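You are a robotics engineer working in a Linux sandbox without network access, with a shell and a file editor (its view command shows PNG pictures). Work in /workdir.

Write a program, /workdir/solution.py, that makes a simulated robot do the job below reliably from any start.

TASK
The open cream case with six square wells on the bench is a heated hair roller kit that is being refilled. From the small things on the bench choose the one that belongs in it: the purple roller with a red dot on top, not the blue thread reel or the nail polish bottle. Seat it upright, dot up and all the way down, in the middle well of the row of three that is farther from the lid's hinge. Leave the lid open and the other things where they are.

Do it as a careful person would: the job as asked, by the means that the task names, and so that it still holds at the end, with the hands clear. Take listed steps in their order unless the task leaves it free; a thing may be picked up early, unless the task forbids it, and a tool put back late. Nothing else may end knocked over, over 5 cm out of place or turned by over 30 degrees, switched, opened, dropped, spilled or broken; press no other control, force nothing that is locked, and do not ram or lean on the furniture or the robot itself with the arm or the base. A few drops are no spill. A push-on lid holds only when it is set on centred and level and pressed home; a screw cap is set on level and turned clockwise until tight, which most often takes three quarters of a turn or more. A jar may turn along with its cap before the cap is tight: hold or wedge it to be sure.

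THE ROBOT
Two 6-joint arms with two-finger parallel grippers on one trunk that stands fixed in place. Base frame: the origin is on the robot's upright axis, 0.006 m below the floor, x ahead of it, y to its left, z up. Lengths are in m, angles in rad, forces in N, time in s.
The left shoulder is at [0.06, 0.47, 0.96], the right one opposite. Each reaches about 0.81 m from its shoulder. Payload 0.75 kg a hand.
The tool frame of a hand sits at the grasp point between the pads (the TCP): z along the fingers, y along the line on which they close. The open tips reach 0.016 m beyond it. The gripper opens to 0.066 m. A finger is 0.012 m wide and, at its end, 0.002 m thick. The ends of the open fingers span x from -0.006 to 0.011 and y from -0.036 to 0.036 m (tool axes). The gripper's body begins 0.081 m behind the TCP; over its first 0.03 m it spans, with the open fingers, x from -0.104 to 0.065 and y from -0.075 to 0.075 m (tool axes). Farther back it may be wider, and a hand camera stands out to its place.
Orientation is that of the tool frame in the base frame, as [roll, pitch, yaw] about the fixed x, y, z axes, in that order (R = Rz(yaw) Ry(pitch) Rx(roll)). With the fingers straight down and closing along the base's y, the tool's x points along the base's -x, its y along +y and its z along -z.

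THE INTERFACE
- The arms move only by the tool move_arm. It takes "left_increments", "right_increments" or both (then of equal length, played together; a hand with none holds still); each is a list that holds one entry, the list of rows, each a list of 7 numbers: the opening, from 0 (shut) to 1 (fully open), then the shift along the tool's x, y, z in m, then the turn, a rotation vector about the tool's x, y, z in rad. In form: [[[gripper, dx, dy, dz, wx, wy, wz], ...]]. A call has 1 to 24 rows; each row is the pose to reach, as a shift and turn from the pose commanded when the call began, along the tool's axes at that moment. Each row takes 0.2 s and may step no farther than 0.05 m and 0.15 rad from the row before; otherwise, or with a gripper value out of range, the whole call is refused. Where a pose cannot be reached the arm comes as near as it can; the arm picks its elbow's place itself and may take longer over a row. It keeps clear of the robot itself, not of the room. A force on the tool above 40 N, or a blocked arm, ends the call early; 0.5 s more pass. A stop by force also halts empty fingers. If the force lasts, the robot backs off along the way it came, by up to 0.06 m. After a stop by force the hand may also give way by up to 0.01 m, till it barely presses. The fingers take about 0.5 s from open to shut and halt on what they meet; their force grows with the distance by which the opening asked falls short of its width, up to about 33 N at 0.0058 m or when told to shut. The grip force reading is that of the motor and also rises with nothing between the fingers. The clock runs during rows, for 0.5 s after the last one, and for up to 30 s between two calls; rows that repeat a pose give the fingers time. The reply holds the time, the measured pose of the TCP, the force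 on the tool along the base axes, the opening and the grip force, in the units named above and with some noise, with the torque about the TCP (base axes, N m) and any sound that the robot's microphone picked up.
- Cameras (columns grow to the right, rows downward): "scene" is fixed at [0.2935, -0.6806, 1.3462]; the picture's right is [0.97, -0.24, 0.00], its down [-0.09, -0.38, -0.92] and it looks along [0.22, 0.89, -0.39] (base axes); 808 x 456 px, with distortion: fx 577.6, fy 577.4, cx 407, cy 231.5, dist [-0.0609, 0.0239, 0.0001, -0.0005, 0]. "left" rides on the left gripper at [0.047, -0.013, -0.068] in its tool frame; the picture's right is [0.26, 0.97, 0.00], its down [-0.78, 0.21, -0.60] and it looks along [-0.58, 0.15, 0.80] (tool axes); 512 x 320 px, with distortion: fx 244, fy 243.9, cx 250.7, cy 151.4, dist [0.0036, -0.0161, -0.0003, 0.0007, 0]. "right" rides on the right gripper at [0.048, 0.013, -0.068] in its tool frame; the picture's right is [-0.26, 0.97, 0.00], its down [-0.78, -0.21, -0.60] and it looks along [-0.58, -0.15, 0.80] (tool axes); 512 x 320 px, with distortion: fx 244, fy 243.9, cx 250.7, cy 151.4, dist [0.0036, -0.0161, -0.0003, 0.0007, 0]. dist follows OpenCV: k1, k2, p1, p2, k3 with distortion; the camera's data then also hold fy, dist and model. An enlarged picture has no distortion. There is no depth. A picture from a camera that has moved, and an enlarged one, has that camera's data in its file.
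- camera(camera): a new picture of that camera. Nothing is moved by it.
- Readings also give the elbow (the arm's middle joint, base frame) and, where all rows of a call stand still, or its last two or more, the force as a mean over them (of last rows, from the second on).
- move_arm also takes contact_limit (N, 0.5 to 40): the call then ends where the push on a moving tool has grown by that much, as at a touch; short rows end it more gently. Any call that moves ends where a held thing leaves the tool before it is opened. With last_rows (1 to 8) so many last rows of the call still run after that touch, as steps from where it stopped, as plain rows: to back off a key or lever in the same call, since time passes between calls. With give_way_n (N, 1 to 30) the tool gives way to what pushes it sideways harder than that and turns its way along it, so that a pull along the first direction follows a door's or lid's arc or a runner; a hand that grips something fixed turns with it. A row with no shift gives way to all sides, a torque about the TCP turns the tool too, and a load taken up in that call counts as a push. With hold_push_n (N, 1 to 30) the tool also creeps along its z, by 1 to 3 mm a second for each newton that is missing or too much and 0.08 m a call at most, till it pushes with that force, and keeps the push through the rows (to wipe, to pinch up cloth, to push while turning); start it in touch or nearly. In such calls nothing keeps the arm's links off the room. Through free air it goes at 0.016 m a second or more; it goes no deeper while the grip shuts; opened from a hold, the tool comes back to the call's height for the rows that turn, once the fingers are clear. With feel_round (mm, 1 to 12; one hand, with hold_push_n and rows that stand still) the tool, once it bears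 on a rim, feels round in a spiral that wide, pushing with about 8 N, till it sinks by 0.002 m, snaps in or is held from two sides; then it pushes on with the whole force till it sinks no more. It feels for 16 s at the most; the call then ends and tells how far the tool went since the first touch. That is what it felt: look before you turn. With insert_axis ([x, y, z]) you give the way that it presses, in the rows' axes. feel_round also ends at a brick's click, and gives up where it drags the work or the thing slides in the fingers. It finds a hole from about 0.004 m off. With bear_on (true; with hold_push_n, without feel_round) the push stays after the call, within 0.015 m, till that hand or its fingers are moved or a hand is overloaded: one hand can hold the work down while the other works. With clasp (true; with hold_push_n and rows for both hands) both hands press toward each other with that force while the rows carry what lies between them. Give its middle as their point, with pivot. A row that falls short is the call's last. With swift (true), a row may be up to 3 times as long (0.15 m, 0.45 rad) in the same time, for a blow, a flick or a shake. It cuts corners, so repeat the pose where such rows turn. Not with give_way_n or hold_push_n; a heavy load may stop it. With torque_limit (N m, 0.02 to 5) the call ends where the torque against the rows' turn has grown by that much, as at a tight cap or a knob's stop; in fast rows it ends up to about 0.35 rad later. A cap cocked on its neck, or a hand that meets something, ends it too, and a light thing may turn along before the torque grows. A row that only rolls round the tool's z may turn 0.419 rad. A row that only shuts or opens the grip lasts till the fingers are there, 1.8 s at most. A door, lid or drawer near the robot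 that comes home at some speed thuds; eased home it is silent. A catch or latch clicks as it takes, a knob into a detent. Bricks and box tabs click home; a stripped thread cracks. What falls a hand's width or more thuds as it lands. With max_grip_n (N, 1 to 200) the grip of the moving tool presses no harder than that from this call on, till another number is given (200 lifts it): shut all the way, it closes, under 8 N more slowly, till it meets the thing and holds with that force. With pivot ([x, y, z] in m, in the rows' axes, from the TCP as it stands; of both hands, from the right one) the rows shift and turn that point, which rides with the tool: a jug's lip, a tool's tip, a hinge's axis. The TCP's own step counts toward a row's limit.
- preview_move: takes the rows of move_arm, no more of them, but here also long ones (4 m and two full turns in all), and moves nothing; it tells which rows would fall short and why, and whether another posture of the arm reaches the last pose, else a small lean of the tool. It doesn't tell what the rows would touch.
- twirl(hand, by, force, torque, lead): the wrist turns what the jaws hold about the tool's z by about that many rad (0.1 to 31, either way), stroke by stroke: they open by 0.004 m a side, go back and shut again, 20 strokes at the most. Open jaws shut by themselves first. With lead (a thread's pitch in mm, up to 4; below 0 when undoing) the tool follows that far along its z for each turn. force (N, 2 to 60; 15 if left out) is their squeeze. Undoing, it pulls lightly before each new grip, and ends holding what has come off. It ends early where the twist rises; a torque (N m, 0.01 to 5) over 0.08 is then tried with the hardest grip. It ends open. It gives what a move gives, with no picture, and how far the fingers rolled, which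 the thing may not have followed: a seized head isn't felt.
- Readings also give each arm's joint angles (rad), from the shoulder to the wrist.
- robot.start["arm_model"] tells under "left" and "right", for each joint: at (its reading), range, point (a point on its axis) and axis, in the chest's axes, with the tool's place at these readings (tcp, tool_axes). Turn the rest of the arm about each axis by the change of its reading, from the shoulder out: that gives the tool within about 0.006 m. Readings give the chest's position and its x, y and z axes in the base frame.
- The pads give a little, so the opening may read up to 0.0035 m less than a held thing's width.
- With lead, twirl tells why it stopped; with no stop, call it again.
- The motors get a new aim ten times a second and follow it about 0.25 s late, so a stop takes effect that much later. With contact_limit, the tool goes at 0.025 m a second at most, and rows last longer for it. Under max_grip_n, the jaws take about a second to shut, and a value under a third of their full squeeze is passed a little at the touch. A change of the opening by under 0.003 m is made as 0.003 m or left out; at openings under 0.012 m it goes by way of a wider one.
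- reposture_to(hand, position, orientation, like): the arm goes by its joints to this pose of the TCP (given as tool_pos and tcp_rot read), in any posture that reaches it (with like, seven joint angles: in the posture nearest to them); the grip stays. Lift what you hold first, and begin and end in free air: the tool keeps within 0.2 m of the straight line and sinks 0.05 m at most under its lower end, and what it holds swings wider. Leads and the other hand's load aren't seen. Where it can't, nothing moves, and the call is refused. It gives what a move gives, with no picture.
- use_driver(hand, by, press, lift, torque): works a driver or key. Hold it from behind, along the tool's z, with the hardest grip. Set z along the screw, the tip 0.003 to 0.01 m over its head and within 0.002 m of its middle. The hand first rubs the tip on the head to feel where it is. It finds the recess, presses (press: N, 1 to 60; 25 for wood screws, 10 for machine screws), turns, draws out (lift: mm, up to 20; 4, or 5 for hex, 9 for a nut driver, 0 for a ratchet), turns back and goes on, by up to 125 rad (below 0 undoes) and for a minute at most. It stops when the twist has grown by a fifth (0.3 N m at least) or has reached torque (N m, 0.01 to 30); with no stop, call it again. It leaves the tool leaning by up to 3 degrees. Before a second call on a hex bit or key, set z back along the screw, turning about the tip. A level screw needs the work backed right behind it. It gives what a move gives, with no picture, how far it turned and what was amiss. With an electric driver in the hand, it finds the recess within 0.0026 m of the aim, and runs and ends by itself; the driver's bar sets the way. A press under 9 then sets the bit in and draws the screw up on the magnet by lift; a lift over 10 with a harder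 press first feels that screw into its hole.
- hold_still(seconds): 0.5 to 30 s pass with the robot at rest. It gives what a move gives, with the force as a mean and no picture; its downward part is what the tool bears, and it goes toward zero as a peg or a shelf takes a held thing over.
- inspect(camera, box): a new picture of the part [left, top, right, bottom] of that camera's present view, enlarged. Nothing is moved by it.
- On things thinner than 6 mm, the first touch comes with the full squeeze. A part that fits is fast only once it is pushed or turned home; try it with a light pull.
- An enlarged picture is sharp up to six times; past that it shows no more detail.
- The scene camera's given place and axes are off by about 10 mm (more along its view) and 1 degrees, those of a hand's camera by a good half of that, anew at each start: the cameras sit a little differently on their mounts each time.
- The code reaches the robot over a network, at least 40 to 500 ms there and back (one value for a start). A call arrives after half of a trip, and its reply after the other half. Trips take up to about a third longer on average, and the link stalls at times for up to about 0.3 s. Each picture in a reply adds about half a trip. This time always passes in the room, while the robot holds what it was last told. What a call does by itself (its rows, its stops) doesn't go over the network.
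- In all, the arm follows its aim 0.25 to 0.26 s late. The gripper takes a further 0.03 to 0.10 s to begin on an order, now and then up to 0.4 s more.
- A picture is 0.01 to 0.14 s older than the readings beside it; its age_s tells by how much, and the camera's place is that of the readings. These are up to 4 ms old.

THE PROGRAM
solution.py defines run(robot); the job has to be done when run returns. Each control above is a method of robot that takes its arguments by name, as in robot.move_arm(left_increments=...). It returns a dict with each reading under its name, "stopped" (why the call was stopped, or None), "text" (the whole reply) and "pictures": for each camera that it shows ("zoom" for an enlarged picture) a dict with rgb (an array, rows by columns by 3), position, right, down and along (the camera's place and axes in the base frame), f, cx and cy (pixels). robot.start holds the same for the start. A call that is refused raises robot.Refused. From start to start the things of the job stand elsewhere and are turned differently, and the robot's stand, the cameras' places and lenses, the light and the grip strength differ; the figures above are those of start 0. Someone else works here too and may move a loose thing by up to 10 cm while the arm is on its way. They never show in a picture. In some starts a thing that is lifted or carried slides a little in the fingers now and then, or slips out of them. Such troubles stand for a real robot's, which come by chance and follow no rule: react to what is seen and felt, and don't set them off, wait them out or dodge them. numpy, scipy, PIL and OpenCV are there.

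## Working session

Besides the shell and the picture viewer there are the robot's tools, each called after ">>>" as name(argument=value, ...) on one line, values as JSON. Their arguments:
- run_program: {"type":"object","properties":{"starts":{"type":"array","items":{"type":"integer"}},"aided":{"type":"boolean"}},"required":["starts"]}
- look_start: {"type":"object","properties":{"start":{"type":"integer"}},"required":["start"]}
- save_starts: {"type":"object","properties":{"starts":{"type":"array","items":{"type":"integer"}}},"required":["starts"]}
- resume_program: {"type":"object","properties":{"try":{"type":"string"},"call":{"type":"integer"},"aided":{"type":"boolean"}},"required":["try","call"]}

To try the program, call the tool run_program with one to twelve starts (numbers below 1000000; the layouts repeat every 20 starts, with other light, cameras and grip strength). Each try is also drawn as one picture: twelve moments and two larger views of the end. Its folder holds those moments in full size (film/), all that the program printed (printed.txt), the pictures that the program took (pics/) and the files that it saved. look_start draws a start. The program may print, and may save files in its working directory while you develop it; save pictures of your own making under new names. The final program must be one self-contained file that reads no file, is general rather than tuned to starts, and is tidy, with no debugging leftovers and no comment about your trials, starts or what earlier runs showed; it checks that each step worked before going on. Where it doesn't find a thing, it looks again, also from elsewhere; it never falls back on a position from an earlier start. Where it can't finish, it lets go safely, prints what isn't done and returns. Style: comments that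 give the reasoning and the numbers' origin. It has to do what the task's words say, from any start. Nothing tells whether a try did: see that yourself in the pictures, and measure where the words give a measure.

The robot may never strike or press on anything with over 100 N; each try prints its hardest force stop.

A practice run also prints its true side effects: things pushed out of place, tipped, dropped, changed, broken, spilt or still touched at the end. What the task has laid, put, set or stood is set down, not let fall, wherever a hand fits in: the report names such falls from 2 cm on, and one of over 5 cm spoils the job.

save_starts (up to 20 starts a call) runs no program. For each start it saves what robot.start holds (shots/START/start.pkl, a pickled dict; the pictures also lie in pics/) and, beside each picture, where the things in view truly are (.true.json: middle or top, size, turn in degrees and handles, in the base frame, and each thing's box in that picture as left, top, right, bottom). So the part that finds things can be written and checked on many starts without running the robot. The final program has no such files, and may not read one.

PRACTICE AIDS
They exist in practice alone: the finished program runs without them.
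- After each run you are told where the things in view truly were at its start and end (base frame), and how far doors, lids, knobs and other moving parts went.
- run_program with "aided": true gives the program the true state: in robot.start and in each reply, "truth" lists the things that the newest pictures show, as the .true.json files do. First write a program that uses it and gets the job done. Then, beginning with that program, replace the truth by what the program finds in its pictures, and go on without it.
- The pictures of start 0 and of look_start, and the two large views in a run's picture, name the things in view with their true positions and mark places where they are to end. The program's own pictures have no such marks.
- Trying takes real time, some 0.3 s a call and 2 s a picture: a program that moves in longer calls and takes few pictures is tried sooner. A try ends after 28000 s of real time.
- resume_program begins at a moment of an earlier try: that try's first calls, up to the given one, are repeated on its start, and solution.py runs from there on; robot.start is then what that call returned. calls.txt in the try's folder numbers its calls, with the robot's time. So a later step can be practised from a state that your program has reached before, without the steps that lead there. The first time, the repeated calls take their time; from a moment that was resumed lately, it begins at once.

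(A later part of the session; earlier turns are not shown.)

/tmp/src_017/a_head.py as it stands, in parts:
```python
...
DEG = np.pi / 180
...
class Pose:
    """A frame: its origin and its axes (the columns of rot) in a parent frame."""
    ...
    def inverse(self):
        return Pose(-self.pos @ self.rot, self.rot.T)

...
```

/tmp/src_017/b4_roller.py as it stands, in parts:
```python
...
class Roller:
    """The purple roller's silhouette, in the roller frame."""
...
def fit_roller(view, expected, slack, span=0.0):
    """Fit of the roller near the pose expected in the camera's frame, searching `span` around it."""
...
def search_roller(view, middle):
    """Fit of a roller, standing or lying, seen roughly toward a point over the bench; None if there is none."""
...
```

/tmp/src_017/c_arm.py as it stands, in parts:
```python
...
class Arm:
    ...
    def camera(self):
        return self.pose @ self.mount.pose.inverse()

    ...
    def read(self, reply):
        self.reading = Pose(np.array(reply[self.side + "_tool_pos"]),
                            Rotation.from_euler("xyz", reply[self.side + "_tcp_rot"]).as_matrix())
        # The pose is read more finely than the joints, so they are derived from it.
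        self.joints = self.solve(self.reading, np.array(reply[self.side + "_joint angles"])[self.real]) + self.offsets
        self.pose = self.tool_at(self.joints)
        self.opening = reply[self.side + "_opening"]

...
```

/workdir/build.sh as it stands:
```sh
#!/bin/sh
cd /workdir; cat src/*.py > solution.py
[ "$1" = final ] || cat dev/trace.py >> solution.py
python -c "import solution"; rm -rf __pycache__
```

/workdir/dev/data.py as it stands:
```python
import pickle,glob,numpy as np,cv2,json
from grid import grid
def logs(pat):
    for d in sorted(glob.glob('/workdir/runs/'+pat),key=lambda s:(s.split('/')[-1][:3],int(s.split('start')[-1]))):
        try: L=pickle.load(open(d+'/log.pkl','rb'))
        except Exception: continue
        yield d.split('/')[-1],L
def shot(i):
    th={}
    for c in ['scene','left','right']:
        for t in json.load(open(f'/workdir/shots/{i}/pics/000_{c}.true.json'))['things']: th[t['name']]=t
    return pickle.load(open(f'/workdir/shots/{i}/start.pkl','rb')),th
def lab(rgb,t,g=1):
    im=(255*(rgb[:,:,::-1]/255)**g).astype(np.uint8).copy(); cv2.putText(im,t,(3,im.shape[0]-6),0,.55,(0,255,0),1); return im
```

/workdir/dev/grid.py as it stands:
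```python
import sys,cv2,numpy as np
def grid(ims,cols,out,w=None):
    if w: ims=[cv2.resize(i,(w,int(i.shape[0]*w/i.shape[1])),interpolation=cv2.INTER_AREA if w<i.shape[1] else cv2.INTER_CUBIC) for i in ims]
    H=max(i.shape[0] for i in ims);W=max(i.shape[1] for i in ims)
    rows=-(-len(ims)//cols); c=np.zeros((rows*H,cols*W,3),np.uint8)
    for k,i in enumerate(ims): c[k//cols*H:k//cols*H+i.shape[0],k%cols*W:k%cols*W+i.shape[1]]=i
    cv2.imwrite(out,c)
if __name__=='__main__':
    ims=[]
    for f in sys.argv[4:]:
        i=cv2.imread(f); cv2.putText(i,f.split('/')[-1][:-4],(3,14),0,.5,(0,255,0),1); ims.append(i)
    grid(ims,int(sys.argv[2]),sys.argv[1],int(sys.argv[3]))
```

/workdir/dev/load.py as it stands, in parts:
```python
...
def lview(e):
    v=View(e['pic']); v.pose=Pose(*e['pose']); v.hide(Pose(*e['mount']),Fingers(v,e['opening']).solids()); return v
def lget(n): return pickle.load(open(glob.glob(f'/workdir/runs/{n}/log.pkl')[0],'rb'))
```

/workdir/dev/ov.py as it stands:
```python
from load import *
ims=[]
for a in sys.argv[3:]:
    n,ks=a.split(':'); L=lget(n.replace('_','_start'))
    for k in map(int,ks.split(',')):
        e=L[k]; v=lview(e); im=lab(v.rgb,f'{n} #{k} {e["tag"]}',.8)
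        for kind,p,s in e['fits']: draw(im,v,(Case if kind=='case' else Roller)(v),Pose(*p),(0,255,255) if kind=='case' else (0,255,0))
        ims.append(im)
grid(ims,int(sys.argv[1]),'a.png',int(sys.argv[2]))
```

```bash
cd /workdir && grep -n -E 'PLAN|^!|GRIP|see_roller|pick|CAL' runs/018_start170/trace.txt | cut -c1-130 | awk 'NR<26 || (NR>36 && NR<56)'
```

```text
8:CAL left [-2.2 0.3 -0.1 6.3 0.4 4.8] mount 0.98
9:CAL right [ 0. -0. 0. -0. 0. 0.] mount 0.99
14:CAL left [-2.6 0.3 -0.5 6.6 0.7 5.3] mount 0.98
15:CAL right [-0. 0.5 0. -1.1 -0.7 3.2] mount 0.99
21:#8 ['see_roller'] roller 0.99 1.00 [623.9 -97.8 836.4] [1.3 0.1]
23:PLAN right bench 0.3+18.4 t40 0.066 [406 41 880] {'bottle': [397, -136], 'reel': [389, -23]}
25:#9 ['pick'] roller 0.94 0.91 [ 626.1 -101.5 836.2] [0.7 0.6]
27:#10 ['pick'] roller 0.90 1.00 [ 625.5 -102.1 837. ] [1.5 0.8]
28:GRIP right 0.0 0.04
29:#11 ['pick'] roller 0.94 0.80 [ 625.5 -100.3 837.6] [1.8 0.6]
32:GRIP right 0.066 0.0659
45:#15 ['see_roller'] roller 0.97 1.00 [619.3 -32.7 853.1] [-57.2 -3.6]
47:! choose_transfer no hand can get at the roller
60:#19 ['see_roller'] roller 0.96 1.00 [618.6 -32.8 853.6] [-57.2 -3.4]
62:! choose_transfer no hand can get at the roller
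75:#23 ['see_roller'] roller 0.94 1.00 [619. -32.9 853.6] [-57.2 -3.5]
77:! choose_transfer no hand can get at the roller
90:#27 ['see_roller'] roller 0.96 1.00 [619.1 -32.3 853.4] [-57.2 -3.6]
92:! choose_transfer no hand can get at the roller
105:#31 ['see_roller'] roller 0.96 1.00 [619. -32.7 853.7] [-57.2 -3.4]
107:! choose_transfer no hand can get at the roller
120:#35 ['see_roller'] roller 0.97 1.00 [619.2 -32.7 853.4] [-57.2 -3.3]
122:! choose_transfer no hand can get at the roller
135:#39 ['see_roller'] roller 0.96 1.00 [555. -36.7 853.7] [57.2 3.7]
137:! choose_transfer no hand can get at the roller
185:! pick the roller is no longer where it was
198:#55 ['see_roller'] roller 0.96 1.00 [555.2 -36.5 854.1] [57.2 3.5]
200:! choose_transfer no hand can get at the roller
204:#56 ['see_roller'] roller 0.61 1.00 [539.7 -56. 898.9] [48.5 14.4]
206:PLAN right bench 3.5+16.8 t51 0.066 [407 42 889] {'bottle': [397, -136], 'reel': [389, -23]}
208:#57 ['pick'] roller 0.18 0.65 [614.6 -49.9 865.3] [-48.8 -15.6]
209:! pick the roller is no longer where it was
216:#59 ['see_roller'] roller 0.56 1.00 [548. -53. 892.5] [48.9 14.1]
218:PLAN right bench 34.9+84.3 t52 0.066 [414 -67 862] {'bottle': [397, -136], 'reel': [389, -23]}
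220:#60 ['pick'] roller 0.28 0.49 [579.7 -78.9 900.4] [48.7 14.9]
221:! pick the roller is no longer where it was
234:#64 ['see_roller'] roller 0.96 1.00 [553.8 -36.5 855.4] [57.2 3.4]
236:! choose_transfer no hand can get at the roller
```

```bash
cd /workdir && sed -n '119,146p;160,200p' runs/018_start171/trace.txt | cut -c1-130; grep -n -i -E 'left the|stop' runs/018_start171/calls.txt | cut -c1-260 | head; sed -n 30,47p runs/018_start170/trace.txt | cut -c1-130
```

```text
PLAN left seats 7.1+5.2 t40 0.066 [503 89 945] {'reel': [385, -32], 'bottle': [399, -142]}
move l [386 -45 925] t40 s497 err [ 1.9 -1.8 -4.1]
#36 ['pick'] roller 0.91 0.83 [ 437.2 -115.2 872.1] [-34.4 45.8]
move l [406 -74 875] t40 s521 err [ 1.6 -1. -4.6]
#37 ['pick'] roller 0.86 0.83 [ 436.6 -114.4 872.7] [-34.6 45.6]
move l [405 -73 875] t40 s520 err [ 1.4 0.9 -8.7]
#38 ['pick'] roller 0.77 0.77 [ 436.7 -114.4 872.5] [-34.7 45.6]
move l [405 -73 875] t40 s520 err [ 1.4 1.2 -5.3]
#39 ['pick'] roller 0.79 0.79 [ 436.8 -114.4 872.7] [-34.7 45.6]
move l [405 -73 875] t40 s521 err [-0.3 0.9 -3.3]
#40 ['pick'] roller 0.77 0.79 [ 436.6 -114.3 872.5] [-34.7 45.6]
GRIP left 0.0 0.0396
#41 ['pick'] roller 0.81 0.53 [ 436.1 -114.4 872.2] [-34.4 45.8]
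move l [371 -27 966] t39 s486 err [-0. 1.5 -2.7]
#42 ['carry'] roller 0.99 0.54 [402.2 -67.6 963.3] [-34.4 45.7]
! move the left arm fell short
! carry the left arm fell short
move l [ 339 27 1058] t39 s471 err [-3.5 2.2 9.2]
#43 ['carry'] roller 0.78 0.54 [ 365.5 -13.6 1066.7] [-32.5 47.1]
move l [405 -72 892] t39 s522 err [1.6 1.1 8.5]
#44 ['carry'] roller 0.78 0.71 [ 436.1 -115.4 892.7] [-32.1 47.4]
move l [405 -72 879] t39 s520 err [0.5 0. 3.2]
move l [405 -72 877] t39 s520 err [ 0.7 -0.7 4.3]
GRIP left 0.056 0.0554
move l [381 -39 950] t40 s494 err [0.6 1.1 0.1]
move l [331 -1 971] t15 s532 err [0.5 0.7 2.1]
#45 spot reel[378 -22] bottle[ 354 -153]? roller[406 -75]
#45 ['see_roller'] roller 0.92 1.00 [ 436.6 -114.1 870.8] [-33.7 46.4]
#49 ['see_roller'] roller 0.96 1.00 [401. -61.9 871. ] [ 34.3 -45.9]
move r [ 416 -193 999] t5 s505 err [ 0.5 -1. -1.4]
#50 spot bottle[ 352 -147] roller[418 -93]
#50 ['see_roller'] roller 0.90 1.00 [ 440.4 -112.4 871.1] [-33.9 46.2]
#50 spot reel[376 -14]? bottle[ 352 -147]
PLAN right bench 8.8+15.4 t40 0.066 [406 -93 897] {'reel': [378, -22], 'bottle': [352, -147]}
move r [ 446 -120 925] t40 s536 err [ 0.6 -0.7 -2.1]
#51 ['pick'] roller 0.78 0.91 [402.2 -59.4 877.1] [ 34.4 -45.8]
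move r [428 -94 879] t40 s525 err [-1.4 0.3 0.2]
#52 ['pick'] roller 0.79 1.00 [403.3 -59.6 877. ] [ 34.2 -45.9]
GRIP right 0.0 0.0396
#53 ['pick'] roller 0.87 0.86 [401.8 -60.4 876.5] [ 34.2 -45.9]
! move the roller slipped out of the fingers
! carry the roller slipped out of the fingers
move r [ 484 -172 1042] t40 s586 err [ 0.3 0. -3.2]
move r [ 365 -186 999] t5 s465 err [-0.6 0.5 0.4]
#54 spot bottle[ 356 -146] roller[ 430 -128]
#54 ['see_roller'] roller 0.83 1.00 [ 459. -148.4 871.4] [-34.1 46.1]
move r [ 338 -180 999] t5 s452 err [-1. -0.1 0.7]
#55 spot reel[380 -19]? bottle[ 358 -147] roller[ 430 -129]
#55 ['see_roller'] roller 0.82 1.00 [ 459.3 -148.4 871.3] [-33.4 46.5]
move r [ 385 -224 999] t5 s460 err [-0.9 1. -1.2]
#56 spot reel[376 -16] bottle[ 353 -145] roller[ 435 -130]
#56 ['see_roller'] roller 0.88 1.00 [ 459.5 -148.1 872.4] [-33. 46.9]
move r [ 330 -119 999] t5 s492 err [-0.5 -0.3 -3.1]
#57 spot reel[378 -17]? bottle[ 359 -153] roller[ 428 -121]
#57 ['see_roller'] roller 0.97 1.00 [ 459.5 -147.9 870.6] [-33.9 46.2]
move r [ 429 -227 999] t5 s497 err [ 0.8 0.5 -0.8]
#58 spot reel[376 -15] bottle[ 352 -146] roller[ 442 -133]
#58 ['see_roller'] roller 0.96 1.00 [ 461.1 -147.5 872. ] [-33.8 46.3]
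#58 spot reel[376 -15] bottle[ 352 -146]
PLAN right bench 9.5+14.9 t40 0.066 [403 67 901] {'reel': [378, -22], 'bottle': [352, -146]}
move r [ 471 -162 925] t40 s541 err [ 0.4 -0.6 0.2]
#59 ['pick'] roller 0.81 0.85 [423.3 -94. 876.8] [ 34.1 -46. ]
move r [ 453 -135 879] t40 s528 err [-1. -0.4 -1.3]
#60 ['pick'] roller 0.76 0.85 [424. -94.5 877. ] [ 34.1 -46. ]
GRIP right 0.0 0.0406
#61 ['pick'] roller 0.85 0.68 [423.4 -94.8 877. ] [ 33.4 -46.5]
! move the roller slipped out of the fingers
! carry the roller slipped out of the fingers
move r [ 508 -209 1029] t40 s591 err [-5.9 -0.8 -2.6]
move r [567 -62 900] t40 s530 err [-0.8 0.1 -4.7]
move r [566 -62 896] t43 s577 err [0.2 1.1 1.8]
GRIP right 0.066 0.0659
move r [ 566 -105 966] t43 s572 err [ 0.2 -0.4 0.3]
move r [ 464 -112 978] t9 s548 err [-0. 0.1 2.6]
#12 spot roller[571 -38]
#12 roller None
move r [462 -98 967] t15 s534 err [-0.1 -0.2 0.3]
#13 spot roller[570 -39]
#13 roller None
move r [ 515 -151 967] t15 s554 err [-0.7 -0.1 0.7]
#14 spot reel[384 -27] roller[579 -42]
#14 roller None
move r [414 -27 959] t25 s544 err [-0.1 -0.3 -0.2]
#15 spot bottle[ 398 -143]? roller[560 -33]
#15 ['see_roller'] roller 0.97 1.00 [619.3 -32.7 853.1] [-57.2 -3.6]
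#15 spot bottle[ 398 -143]?
! choose_transfer no hand can get at the roller
```

```bash
cd /workdir/dev && python ov.py 3 420 018_171:36,41,42,43,44,45,52,53,61; head -c 600 ../runs/018_start171/calls.txt; ls ../runs/018_start171
```

```text
1 0.2 s camera
2 6.9 s move_arm
3 9.1 s move_arm
4 9.1 s camera
5 15.4 s move_arm
6 18.6 s move_arm
7 18.6 s camera
8 21.2 s move_arm
9 21.2 s camera
10 23.8 s move_arm
11 23.9 s camera
12 29.1 s move_arm
13 29.1 s camera
14 31.2 s move_arm
15 31.3 s camera
16 32.3 s move_arm
17 32.4 s camera
18 33.9 s move_arm
19 34.0 s camera
20 36.4 s move_arm
21 38.8 s move_arm
22 39.8 s move_arm
23 41.3 s hold_still
24 43.3 s move_arm
25 45.9 s move_arm
26 45.9 s camera
27 50.1 s move_arm
28 50.2 s camera
29 55.1 s move_arm
30 56.9 s move_arm
31 56.9 s camera
32 65.2 s move_arm
33 66.1 s move_arm
34 66.2 calls.txt
film
film.png
log.pkl
pics
printed.txt
solution.py
trace.txt
```

View /workdir/dev/a.png

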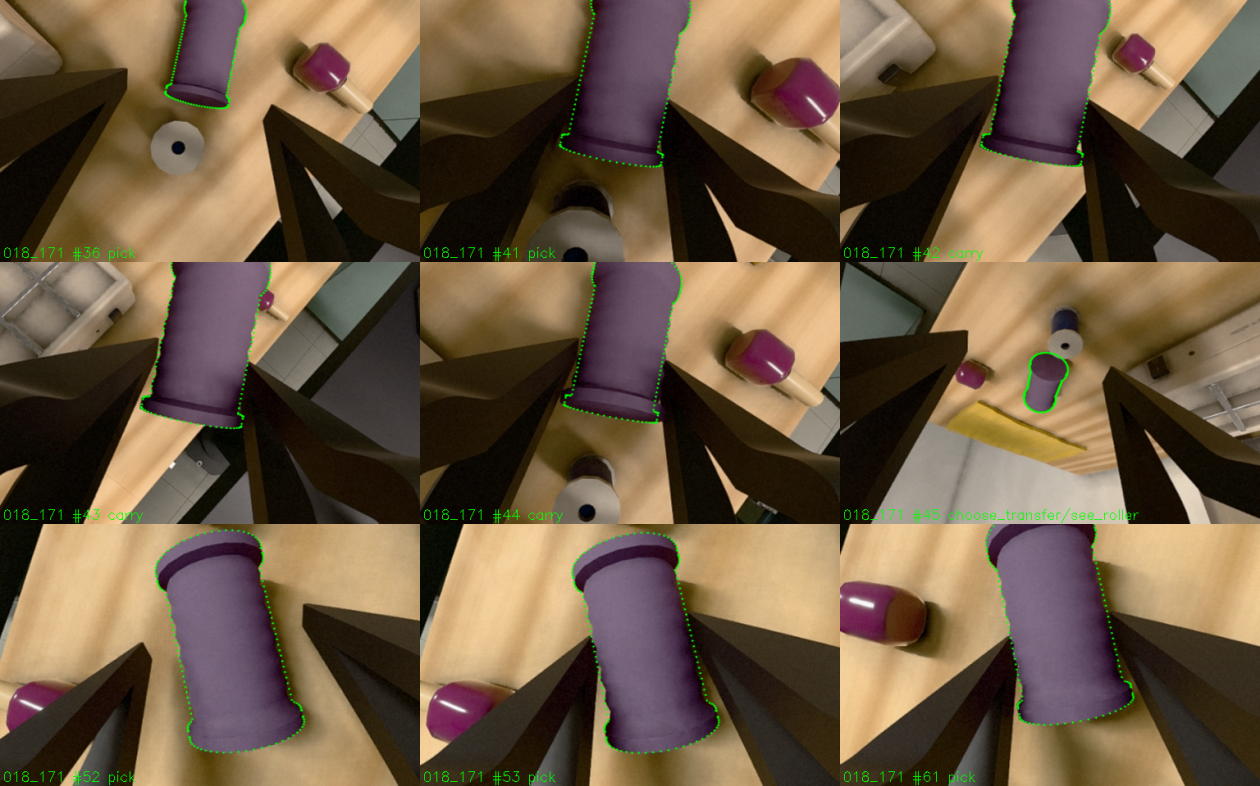

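```bash
cd /workdir && sed -n '48,70p;83,118p' runs/018_start171/trace.txt | cut -c1-110; python - <<'EOF'
import pickle,glob
d=pickle.load(open(sorted(glob.glob('/workdir/shots/*/start.pkl'))[0],'rb'))
print(d['arm_model']['left']['range'])
EOF
```

```text
PLAN right bench 145.1+79.5 t43 0.05 [421 -81 875] {'reel': [387, -30], 'bottle': [399, -142]}
move r [602 -60 924] t43 s554 err [-0.8 1.2 -1.1]
#14 ['pick'] roller 0.48 0.76 [609.2 -24.8 873.5] [ 55.5 -14.3]
move r [609 -59 926] t43 s561 err [ 0.7 0.1 -0.4]
#15 ['pick'] roller 0.54 0.90 [609.1 -25.1 873.8] [ 55.5 -14.3]
move r [609 -59 927] t43 s561 err [ 0.6 -0.4 -1.6]
#16 ['pick'] roller 0.56 0.92 [609.2 -25.2 873.5] [ 55.6 -14. ]
move r [631 -34 877] t43 s586 err [-0.1 -0.7 4.9]
#17 ['pick'] roller 0.79 1.00 [609.7 -25.4 873.8] [ 55.6 -13.8]
GRIP right 0.0 0.0396
#18 ['pick'] roller 0.76 0.88 [609.5 -25.7 874.6] [56.5 -9.4]
move r [590 -80 971] t44 s543 err [-0.3 -1.4 -3.6]
#19 ['carry'] roller 0.90 0.88 [567.8 -71.5 961. ] [ 56.2 -11. ]
move r [421 -81 896] t19 s581 err [1. 2.1 7.5]
#20 ['carry'] roller 0.78 0.96 [417.2 -59.8 886.7] [ 15.7 -55.1]
move r [421 -81 892] t19 s580 err [ 2.3 0.8 -0.6]
move r [421 -81 886] t19 s579 err [2.2 0.7 5. ]
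GRIP right 0.056 0.0564
move r [414 -52 997] t19 s627 err [-29.8 -33.4 1.3]
move r [ 254 -241 1069] t12 s399 err [-2.1 -2.2 -0.5]
move l [339 -3 972] t15 s539 err [-1.9 0.1 2.8]
#21 spot reel[385 -32] bottle[ 392 -145] roller[413 -82]
#21 ['see_roller'] roller 0.79 1.00 [ 429.7 -123.2 870.1] [-15.1 55.3]
PLAN right bench 23.1+24.7 t35 0.066 [401 12 878] {'reel': [385, -32], 'bottle': [399, -142]}
move r [444 -99 927] t35 s567 err [ 1.1 0.6 -0.6]
#25 ['pick'] roller 0.65 1.00 [416.6 -58. 876. ] [ 16.1 -55. ]
move r [424 -79 879] t35 s552 err [ 0.8 -1.4 0.5]
#26 ['pick'] roller 0.79 0.88 [417.2 -58.3 875.4] [ 16.1 -55. ]
GRIP right 0.0 0.04
#27 ['pick'] roller 0.75 0.71 [415.5 -57.1 875.4] [ 16.3 -54.9]
! move the roller slipped out of the fingers
! carry the roller slipped out of the fingers
move r [ 486 -137 1042] t36 s621 err [-28.9 -23.9 3.7]
move r [ 366 -162 999] t5 s479 err [-1.3 -0.2 -1.5]
#28 spot roller[ 439 -115] bottle[ 396 -138]
#28 ['see_roller'] roller 0.76 1.00 [ 430.2 -120.6 850.3] [1.3 0.9]
#28 spot roller[380 -56]? bottle[ 396 -138]?
PLAN right bench 38.3+86.3 t49 0.066 [409 -73 873] {'reel': [385, -32], 'bottle': [399, -142]}
move r [ 390 -127 948] t49 s381 err [ 0.7 0.5 -0.7]
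#29 ['pick'] roller 0.71 0.74 [ 447.2 -118.4 910.4] [ 2.3 -0.1]
move r [ 445 -118 897] t49 s405 err [-1. 0.8 -0.4]
#30 ['pick'] roller 0.70 0.80 [ 434.2 -120.7 915.8] [ 0.5 -0.9]
move r [ 431 -121 903] t49 s396 err [-0. -0.5 -3.3]
#31 ['pick'] roller 0.74 0.90 [ 436.7 -120.1 915.8] [-1. -1.3]
GRIP right 0.0 0.0396
#32 ['pick'] roller 0.62 0.79 [ 437.4 -120.5 915.9] [-1.6 -1.5]
move r [ 362 -134 985] t49 s377 err [-0.6 -0. -0.6]
#33 ['carry'] roller 0.87 0.73 [ 365.6 -133.4 1000.1] [-0.7 -1. ]
move r [409 -73 894] t40 s576 err [-0.8 0.6 1.5]
#34 ['carry'] roller 0.90 0.73 [399.7 -60.5 892.1] [ 34.4 -45.8]
move r [409 -73 875] t40 s573 err [ 1.7 -0.3 1.4]
move r [409 -73 872] t40 s573 err [ 1.8 -0.3 5. ]
GRIP right 0.066 0.0656
move r [376 -27 971] t40 s616 err [-17.7 -25.9 1. ]
move r [ 254 -241 1069] t12 s399 err [-1.4 -2.6 0.6]
move l [334 1 972] t15 s532 err [ 1.6 -2.4 -6.4]
#35 spot reel[385 -32] bottle[ 355 -152]? roller[408 -79]
#35 ['see_roller'] roller 0.74 1.00 [ 436. -111.6 870.4] [-34.3 45.9]
#35 spot reel[385 -32] bottle[ 355 -152]?
[[-3.05433, 3.05433], [-1.81514, 1.22173], [0.0, 0.0], [0.03491, 3.10669], [-3.05433, 3.05433], [-1.8326, 2.19911], [-3.05433, 3.05433]]
```

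```bash
cd /workdir && python - <<'EOF'
import glob,re
for d in sorted(glob.glob('runs/0*')):
    try: t=open(d+'/trace.txt').read().split('\n'); p=open(d+'/printed.txt').read()
    except: continue
    for i,l in enumerate(t):
        if re.match(r'! (move|held_roller).*(slipped|not in the fingers)',l):
            plan=[x for x in t[:i] if x.startswith('PLAN')]
            g=max([k for k in range(i) if t[k].startswith('GRIP')] or [0])
            nm=sum(x.startswith('move') for x in t[g:i])
            before=[x for x in t[:i] if 'roller 0' in x][-1:]
            after=[x for x in t[i:] if "['see_roller'] roller" in x][:1]
            f=lambda x: re.sub(r'\.\d*','',x[0].split('roller ')[-1][10:]) if x else ''
            print(d[5:],'H' if 'purpose' in p else ' ',plan[-1][5:16] if plan else '',nm,f(before),'->',f(after))
EOF
sed -n '275,284p' runs/018_start171/trace.txt | cut -c1-100
```

```text
011_start62   left seats  0 [504 103 883] [ 2 -1] -> [510 106 880] [ 1 -2 ]
012_start83   left seats  0 [513 3 859] [1 0] -> [509 -8 857] [ 0 -1]
012_start89   left seats  1 [487 -45 927] [ 0 -0] -> [389 -43 882] [46 32]
018_start160 H left seats  0 [477 78 852] [0 0] -> [478 102 874 ] [12 56 ]
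018_start165 H left seats  0 [490 107 872] [-57 3] -> [462 114 870] [-57 4]
018_start167 H left seats  0 [502 108 900] [ 2 -1] -> [506 121 906 ] [ 49 -24]
018_start171 H right bench 0 [415 -57 875] [ 16 -54] -> [ 430 -120 850] [1 0]
018_start171 H right bench 0 [401 -60 876] [ 34 -45] -> [ 459 -148 871] [-34 46]
018_start171 H right bench 0 [423 -94 877 ] [ 33 -46] -> [ 482 -177 871] [-31 47]
018_start171 H right bench 0 [ 452 -121 876] [ 31 -47] -> [ 544 -261 874 ] [-32 46]
GRIP left 0.0 0.0406
#87 ['pick'] roller 0.96 0.66 [390.6 -94.9 849.3] [ 0.5 -0.2]
move l [390 -94 979] t35 s577 err [ 1. -0.7 -1.5]
#88 ['carry'] roller 0.96 0.66 [392. -95.9 929.8] [0.2 0.4]
move l [504 88 979] t34 s506 err [-2.2 0.1 -1.1]
#89 ['carry'] roller 0.98 0.66 [502. 87.9 930.4] [0.9 1. ]
#90 ['seat'] roller 0.98 0.66 [502. 87.9 930.4] [1. 1.]
#90 ['seat'] case 0.68 0.37 [535.7 88.8 907. ] [0.6 0.2] OFF [-3. 1.8 37. ] [0.4 0.8]
move l [504 86 964] t34 s502 err [-2.1 0.8 -2.6]
#91 ['seat'] roller 0.92 0.69 [502.4 86.8 913.8] [1.3 0.2]
```

```bash
cd /workdir && python - <<'EOF'
t=open('runs/018_start171/trace.txt').read().split('\n')
cams=[l for l in open('runs/018_start171/calls.txt') if 'camera' in l]
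for n in (53,61):
    i=[k for k,l in enumerate(t) if l.startswith('#%d '%n)][0]
    sc=sum(l.startswith('#scene') for l in t[:i])
    print(n,cams[n-2+sc])
EOF
cat > solution.py <<'EOF'
import numpy as np
from scipy.spatial.transform import Rotation as R
def run(robot):
    s=robot.start
    rot=R.from_euler('xyz',s['right_tcp_rot']).as_matrix()
    d=np.array([0,0,.3])-rot[:,2]; d/=np.linalg.norm(d); d=rot.T@d
    for k in range(8):
        r=robot.move_arm(right_increments=[[[0,*map(float,d*.016),0,0,0]]])
        print(k,r['right_tool_pos'],r['right_opening'],r['right_grip_force'],r['stopped'])
        robot.camera(camera='right')
EOF
```

```text
53 139 311.0 s camera

61 158 354.4 s camera
```

>>> resume_program(try="018_start171", call=158)

```text
start 171: the program ran to its end; ended at 362 s after 16 calls; force stops 0; side effects: nail polish tipped; nail polish was pushed out of place; picture: runs/019_start171/film.png
truly, at the start (base frame, m): hair roller middle [0.664, -0.065, 0.884], turned -13.0 degrees; roller set front middle well top [0.509, 0.086, 0.896], turned -86.0 degrees; lid middle [0.395, -0.142, 0.902], turned -176.0 degrees; nail polish bottle middle [0.395, -0.142, 0.869], turned -176.0 degrees; thread reel middle [0.387, -0.032, 0.872], turned -176.0 degrees; roller set switch middle [0.471, 0.023, 0.878], turned to -0.0 degrees (shut 0.0, open 16.0); heated roller set middle [0.54, 0.088, 0.881], turned -86.0 degrees; polishing brush middle [0.545, 0.304, 0.977], turned to 0.0 degrees (shut 0.0, open 360.0); shoe duster middle [0.531, -0.27, 0.855], its own corners [[0.655, -0.187, 0.857], [0.399, -0.212, 0.855], [0.408, -0.344, 0.855], [0.663, -0.319, 0.857]], 100% lying open; shoe polisher switch middle [0.46, 0.423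, 0.952], turned to -0.0 degrees (shut 0.0, open 16.0); heated roller set lid middle [0.664, 0.096, 0.981], turned to 93.9 degrees (shut 0.0, open 100.0); shoe polisher middle [0.541, 0.374, 0.968], turned -86.0 degrees
truly, at the end (base frame, m): hair roller middle [0.454, -0.144, 0.873], turned -145.0 degrees; roller set front middle well top [0.509, 0.086, 0.896], turned -86.0 degrees; shoe duster middle [0.531, -0.27, 0.855], its own corners [[0.655, -0.187, 0.857], [0.399, -0.212, 0.855], [0.408, -0.344, 0.855], [0.663, -0.319, 0.857]], 100% lying open; nail polish bottle middle [0.355, -0.152, 0.866], turned 65.0 degrees; lid middle [0.323, -0.159, 0.865], turned 65.0 degrees; roller set switch middle [0.471, 0.023, 0.878], turned to -0.0 degrees (shut 0.0, open 16.0); shoe polisher switch middle [0.46, 0.423, 0.952], turned to -0.0 degrees (shut 0.0, open 16.0); polishing brush middle [0.545, 0.304, 0.977], turned to 0.0 degrees (shut 0.0, open 360.0); heated roller set middle [0.54, 0.088, 0.881], turned -86.0 degrees; heated roller set cord middle [0.677, 0.016, 0.862]; shoe polisher middle [0.541, 0.374, 0.968], turned -86.0 degrees; heated roller set lid middle [0.664, 0.096, 0.981], turned to 94.0 degrees (shut 0.0, open 100.0); heated roller set plug middle [0.775, 0.053, 0.869], turned -16.0 degrees; valet bench left top drawer middle [0.445, 0.464, 0.709], slid to 0.0 (shut 0.0, open 0.32); locker two door middle [0.541, 0.333, 1.435], turned to 0.0 degrees (shut 0.0, open 88.0)
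truly, parts that move: roller set switch turns from 0 (shut) to 16 (open) degrees: -0 at the start, -0 to -0 on the way, -0 at the end; polishing brush turns from 0 (shut) to 360 (open) degrees: 0 at the start, 0 to 0 on the way, 0 at the end; shoe polisher switch turns from 0 (shut) to 16 (open) degrees: -0 at the start, -0 to -0 on the way, -0 at the end; heated roller set lid turns from 0 (shut) to 100 (open) degrees: 93.9 at the start, 93.9 to 94 on the way, 94 at the end; locker three door turns from 0 (shut) to 88 (open) degrees: 0 at the start, 0 to 0 on the way, 0 at the end; locker two door turns from 0 (shut) to 88 (open) degrees: 0 at the start, 0 to 0 on the way, 0 at the end; valet bench left top drawer slides from 0 (shut) to 320 (open) mm: 0 at the start, 0 to 0 on the way, 0 at the end; locker four door turns from 0 (shut) to 88 (open) degrees: 0 at the start, 0 to 0 on the way, 0 at the end
0 [0.4502, -0.1456, 0.8796] 0.0406 33.3 None
1 [0.4546, -0.1529, 0.8869] 0.0406 33.2 None
2 [0.4587, -0.1592, 0.8957] 0.0348 13.7 None
3 [0.4646, -0.1648, 0.9136] 0.0 25.5 stopped in row 1 (right hand): the held thing left the tool; the commanded pose is now the measured one
4 [0.4677, -0.1702, 0.9225] 0.0 26.0 None
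5 [0.4739, -0.1763, 0.9366] 0.0 25.8 None
6 [0.479, -0.1824, 0.9498] 0.0 25.9 None
7 [0.4851, -0.1876, 0.9673] 0.0 26.3 None
```

```bash
cd /workdir/dev && ls ../runs/019_start171/pics | tail -20; python grid.py a.png 3 420 $(ls ../runs/019_start171/pics/*right.png | tail -8 | head -3); sed -n '191,198p' ../runs/018_start171/trace.txt; grep CAL ../runs/018_start171/trace.txt
```

```text
188_right.json
188_right.png
190_right.json
190_right.png
192_right.json
192_right.png
194_right.json
194_right.png
196_right.json
196_right.png
198_right.json
198_right.png
200_right.json
200_right.png
202_right.json
202_right.png
204_right.json
204_right.png
PLAN right bench 9.5+14.9 t40 0.066 [403 67 901] {'reel': [378, -22], 'bottle': [352, -146]}
move r [ 471 -162 925] t40 s541 err [ 0.4 -0.6 0.2]
#59 ['pick'] roller 0.81 0.85 [423.3 -94. 876.8] [ 34.1 -46. ]
move r [ 453 -135 879] t40 s528 err [-1. -0.4 -1.3]
#60 ['pick'] roller 0.76 0.85 [424. -94.5 877. ] [ 34.1 -46. ]
GRIP right 0.0 0.0406
#61 ['pick'] roller 0.85 0.68 [423.4 -94.8 877. ] [ 33.4 -46.5]
! move the roller slipped out of the fingers
CAL left [ 0.1 0.5 -0.3 -0.2 1.6 -4.5] mount 0.99
CAL right [ 0. 0. 0. 0. -0. 0.] mount 0.98
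CAL left [-0. 0.8 -0.9 -0.3 1.9 -4.9] mount 0.99
CAL right [ 0. -0.2 0.2 1.2 -1.6 -0. ] mount 0.98
```

View /workdir/dev/a.png

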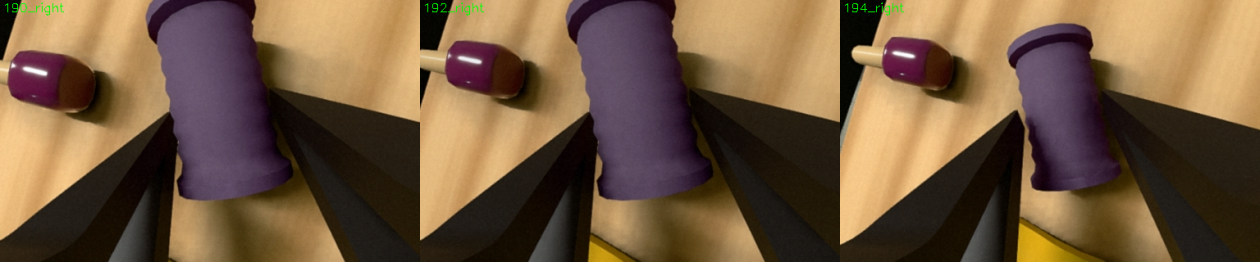

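```bash
cd /workdir && cat > solution.py <<'EOF'
import numpy as np
from scipy.spatial.transform import Rotation as R
def run(robot):
    s=robot.start
    rot=R.from_euler('xyz',s['right_tcp_rot']).as_matrix()
    def go(g,v,look=True):
        r=robot.move_arm(right_increments=[[[g,*map(float,rot.T@v),0,0,0]]])
        print(r['right_tool_pos'],r['right_opening'],r['right_grip_force'],r['stopped'])
        if look: robot.camera(camera='right')
    d=np.array([0,0,.3])-rot[:,2]; d/=np.linalg.norm(d)
    go(1,np.zeros(3),0); go(1,np.array([0,0,-.006]),0); go(0,np.zeros(3))
    for k in range(8): go(0,d*.016)
EOF
```

```text
(no output)
```

>>> resume_program(try="018_start171", call=158)

```text
start 171: the program ran to its end; ended at 364 s after 20 calls; force stops 0; side effects: nail polish tipped; nail polish was pushed out of place; roller is still touched; picture: runs/020_start171/film.png
truly, at the start (base frame, m): hair roller middle [0.664, -0.065, 0.884], turned -13.0 degrees; roller set front middle well top [0.509, 0.086, 0.896], turned -86.0 degrees; lid middle [0.395, -0.142, 0.902], turned -176.0 degrees; nail polish bottle middle [0.395, -0.142, 0.869], turned -176.0 degrees; thread reel middle [0.387, -0.032, 0.872], turned -176.0 degrees; roller set switch middle [0.471, 0.023, 0.878], turned to -0.0 degrees (shut 0.0, open 16.0); heated roller set middle [0.54, 0.088, 0.881], turned -86.0 degrees; polishing brush middle [0.545, 0.304, 0.977], turned to 0.0 degrees (shut 0.0, open 360.0); shoe duster middle [0.531, -0.27, 0.855], its own corners [[0.655, -0.187, 0.857], [0.399, -0.212, 0.855], [0.408, -0.344, 0.855], [0.663, -0.319, 0.857]], 100% lying open; shoe polisher switch middle [0.46, 0.423, 0.952], turned to -0.0 degrees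 (shut 0.0, open 16.0); heated roller set lid middle [0.664, 0.096, 0.981], turned to 93.9 degrees (shut 0.0, open 100.0); shoe polisher middle [0.541, 0.374, 0.968], turned -86.0 degrees
truly, at the end (base frame, m): hair roller middle [0.479, -0.173, 0.953], turned -145.0 degrees; roller set front middle well top [0.509, 0.086, 0.896], turned -86.0 degrees; shoe duster middle [0.531, -0.27, 0.855], its own corners [[0.655, -0.187, 0.857], [0.399, -0.212, 0.855], [0.408, -0.344, 0.855], [0.663, -0.319, 0.857]], 100% lying open; nail polish bottle middle [0.355, -0.152, 0.866], turned 65.0 degrees; lid middle [0.323, -0.159, 0.865], turned 65.0 degrees; roller set switch middle [0.471, 0.023, 0.878], turned to -0.0 degrees (shut 0.0, open 16.0); shoe polisher switch middle [0.46, 0.423, 0.952], turned to -0.0 degrees (shut 0.0, open 16.0); polishing brush middle [0.545, 0.304, 0.977], turned to 0.0 degrees (shut 0.0, open 360.0); heated roller set middle [0.54, 0.088, 0.881], turned -86.0 degrees; heated roller set cord middle [0.677, 0.016, 0.862]; shoe polisher middle [0.541, 0.374, 0.968], turned -86.0 degrees; heated roller set lid middle [0.664, 0.096, 0.981], turned to 94.0 degrees (shut 0.0, open 100.0); heated roller set plug middle [0.775, 0.053, 0.869], turned -16.0 degrees; valet bench left top drawer middle [0.445, 0.464, 0.709], slid to 0.0 (shut 0.0, open 0.32); locker two door middle [0.541, 0.333, 1.435], turned to 0.0 degrees (shut 0.0, open 88.0)
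truly, parts that move: roller set switch turns from 0 (shut) to 16 (open) degrees: -0 at the start, -0 to -0 on the way, -0 at the end; polishing brush turns from 0 (shut) to 360 (open) degrees: 0 at the start, 0 to 0 on the way, 0 at the end; shoe polisher switch turns from 0 (shut) to 16 (open) degrees: -0 at the start, -0 to -0 on the way, -0 at the end; heated roller set lid turns from 0 (shut) to 100 (open) degrees: 93.9 at the start, 93.9 to 94 on the way, 94 at the end; valet bench left top drawer slides from 0 (shut) to 320 (open) mm: 0 at the start, 0 to 0 on the way, 0 at the end; locker two door turns from 0 (shut) to 88 (open) degrees: 0 at the start, 0 to 0 on the way, 0 at the end; valet bench right door turns from 0 (shut) to 100 (open) degrees: 0 at the start, 0 to 0 on the way, 0 at the end
[0.4492, -0.1408, 0.8761] 0.066 0.1 None
[0.4491, -0.1406, 0.871] 0.066 0.0 None
[0.4487, -0.1398, 0.8704] 0.0395 32.7 None
[0.4489, -0.1467, 0.8712] 0.0395 33.3 None
[0.4533, -0.1536, 0.879] 0.041 0.4 None
[0.4589, -0.1593, 0.8894] 0.0396 32.9 None
[0.4648, -0.1654, 0.9003] 0.0396 33.6 None
[0.47, -0.1702, 0.9131] 0.0396 33.1 None
[0.477, -0.1769, 0.9282] 0.0396 32.8 None
[0.482, -0.183, 0.9414] 0.0396 32.9 None
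[0.489, -0.1894, 0.9598] 0.0396 32.8 None
```

```bash
cd /workdir && ./build.sh && cd dev && python ov.py 3 420 018_170:12,14,56; cat ov.py | head -30
```

```text
from load import *
ims=[]
for a in sys.argv[3:]:
    n,ks=a.split(':'); L=lget(n.replace('_','_start'))
    for k in map(int,ks.split(',')):
        e=L[k]; v=lview(e); im=lab(v.rgb,f'{n} #{k} {e["tag"]}',.8)
        for kind,p,s in e['fits']: draw(im,v,(Case if kind=='case' else Roller)(v),Pose(*p),(0,255,255) if kind=='case' else (0,255,0))
        ims.append(im)
grid(ims,int(sys.argv[1]),'a.png',int(sys.argv[2]))
```

View /workdir/dev/a.png

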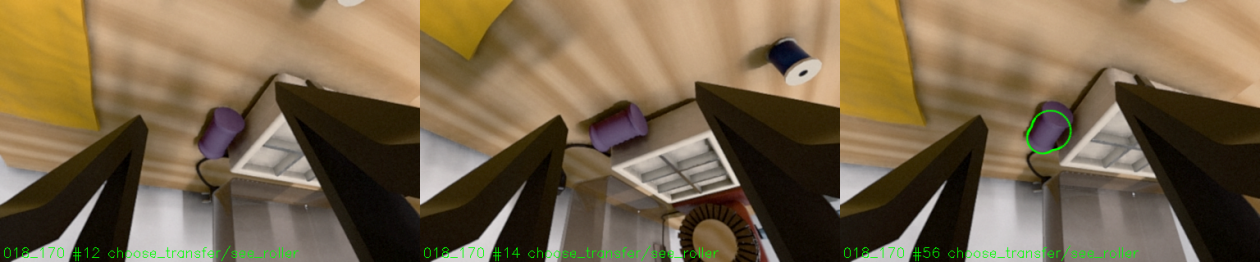

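```bash
cd /workdir/dev && cat > t20.py <<'EOF'
from load import *
import time
np.set_printoptions(precision=3,suppress=True)
L=lget('018_start170')
e=L[15]; true=lview(e).pose@Pose(*e['fits'][0][1])
for k in (12,13,14,56,59):
    v=lview(L[k]); f=fit_roller(v,v.pose.inverse()@true,(0.05,20*DEG),0.03)
    w=v.pose@f.pose
    t=time.time(); g=search_roller(v,np.array([.571,-.038,.86])); 
    print(k,'%.2f %.2f'%(f.share,f.seen),w(Roller.MIDDLE),w.z, g and g.share,time.time()-t)
v=lview(L[12]); r=Roller(v)
np.set_printoptions(precision=2,linewidth=200)
print(r.green[160,232:300:3].astype(int)); print(r.magenta[160,232:300:3])
print(r.green[122:200:3,268].astype(int)); print(r.magenta[122:200:3,268])
EOF
python t20.py
```

```text
12 0.46 1.00 [ 0.555 -0.051  0.892] [-0.893 -0.21   0.398] None 0.6149754524230957
13 0.46 1.00 [ 0.559 -0.049  0.884] [-0.918 -0.166  0.361] None 0.6156885623931885
14 0.36 1.00 [ 0.575 -0.054  0.878] [-0.927 -0.283  0.245] None 0.6125164031982422
56 0.49 1.00 [ 0.552 -0.053  0.889] [-0.902 -0.221  0.371] None 0.6232743263244629
59 0.46 1.00 [ 0.566 -0.045  0.876] [-0.958 -0.178  0.226] None 0.6233682632446289
[112 118 115  99  41  20  15  15  24  36  43  47  51  56  61  66  64  55  47  38  23  10  12]
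[-0.06 -0.05 -0.05 -0.07 -0.29 -0.47  0.32  0.97  0.91  0.77  0.68  0.65  0.62  0.55  0.51  0.5   0.51  0.55  0.61  0.67  0.68  0.42 -0.05]
[93 91 88 52 36 40 42 43 46 47 49 52 50 52 57 61 62 63 61 59 56 49 48 47 82 87]
[-0.11 -0.09 -0.09  0.3   0.72  0.68  0.68  0.67  0.64  0.63  0.61  0.6   0.61  0.6   0.55  0.51  0.51  0.52  0.5   0.52  0.54  0.6   0.6   0.47  0.03 -0.09]
```

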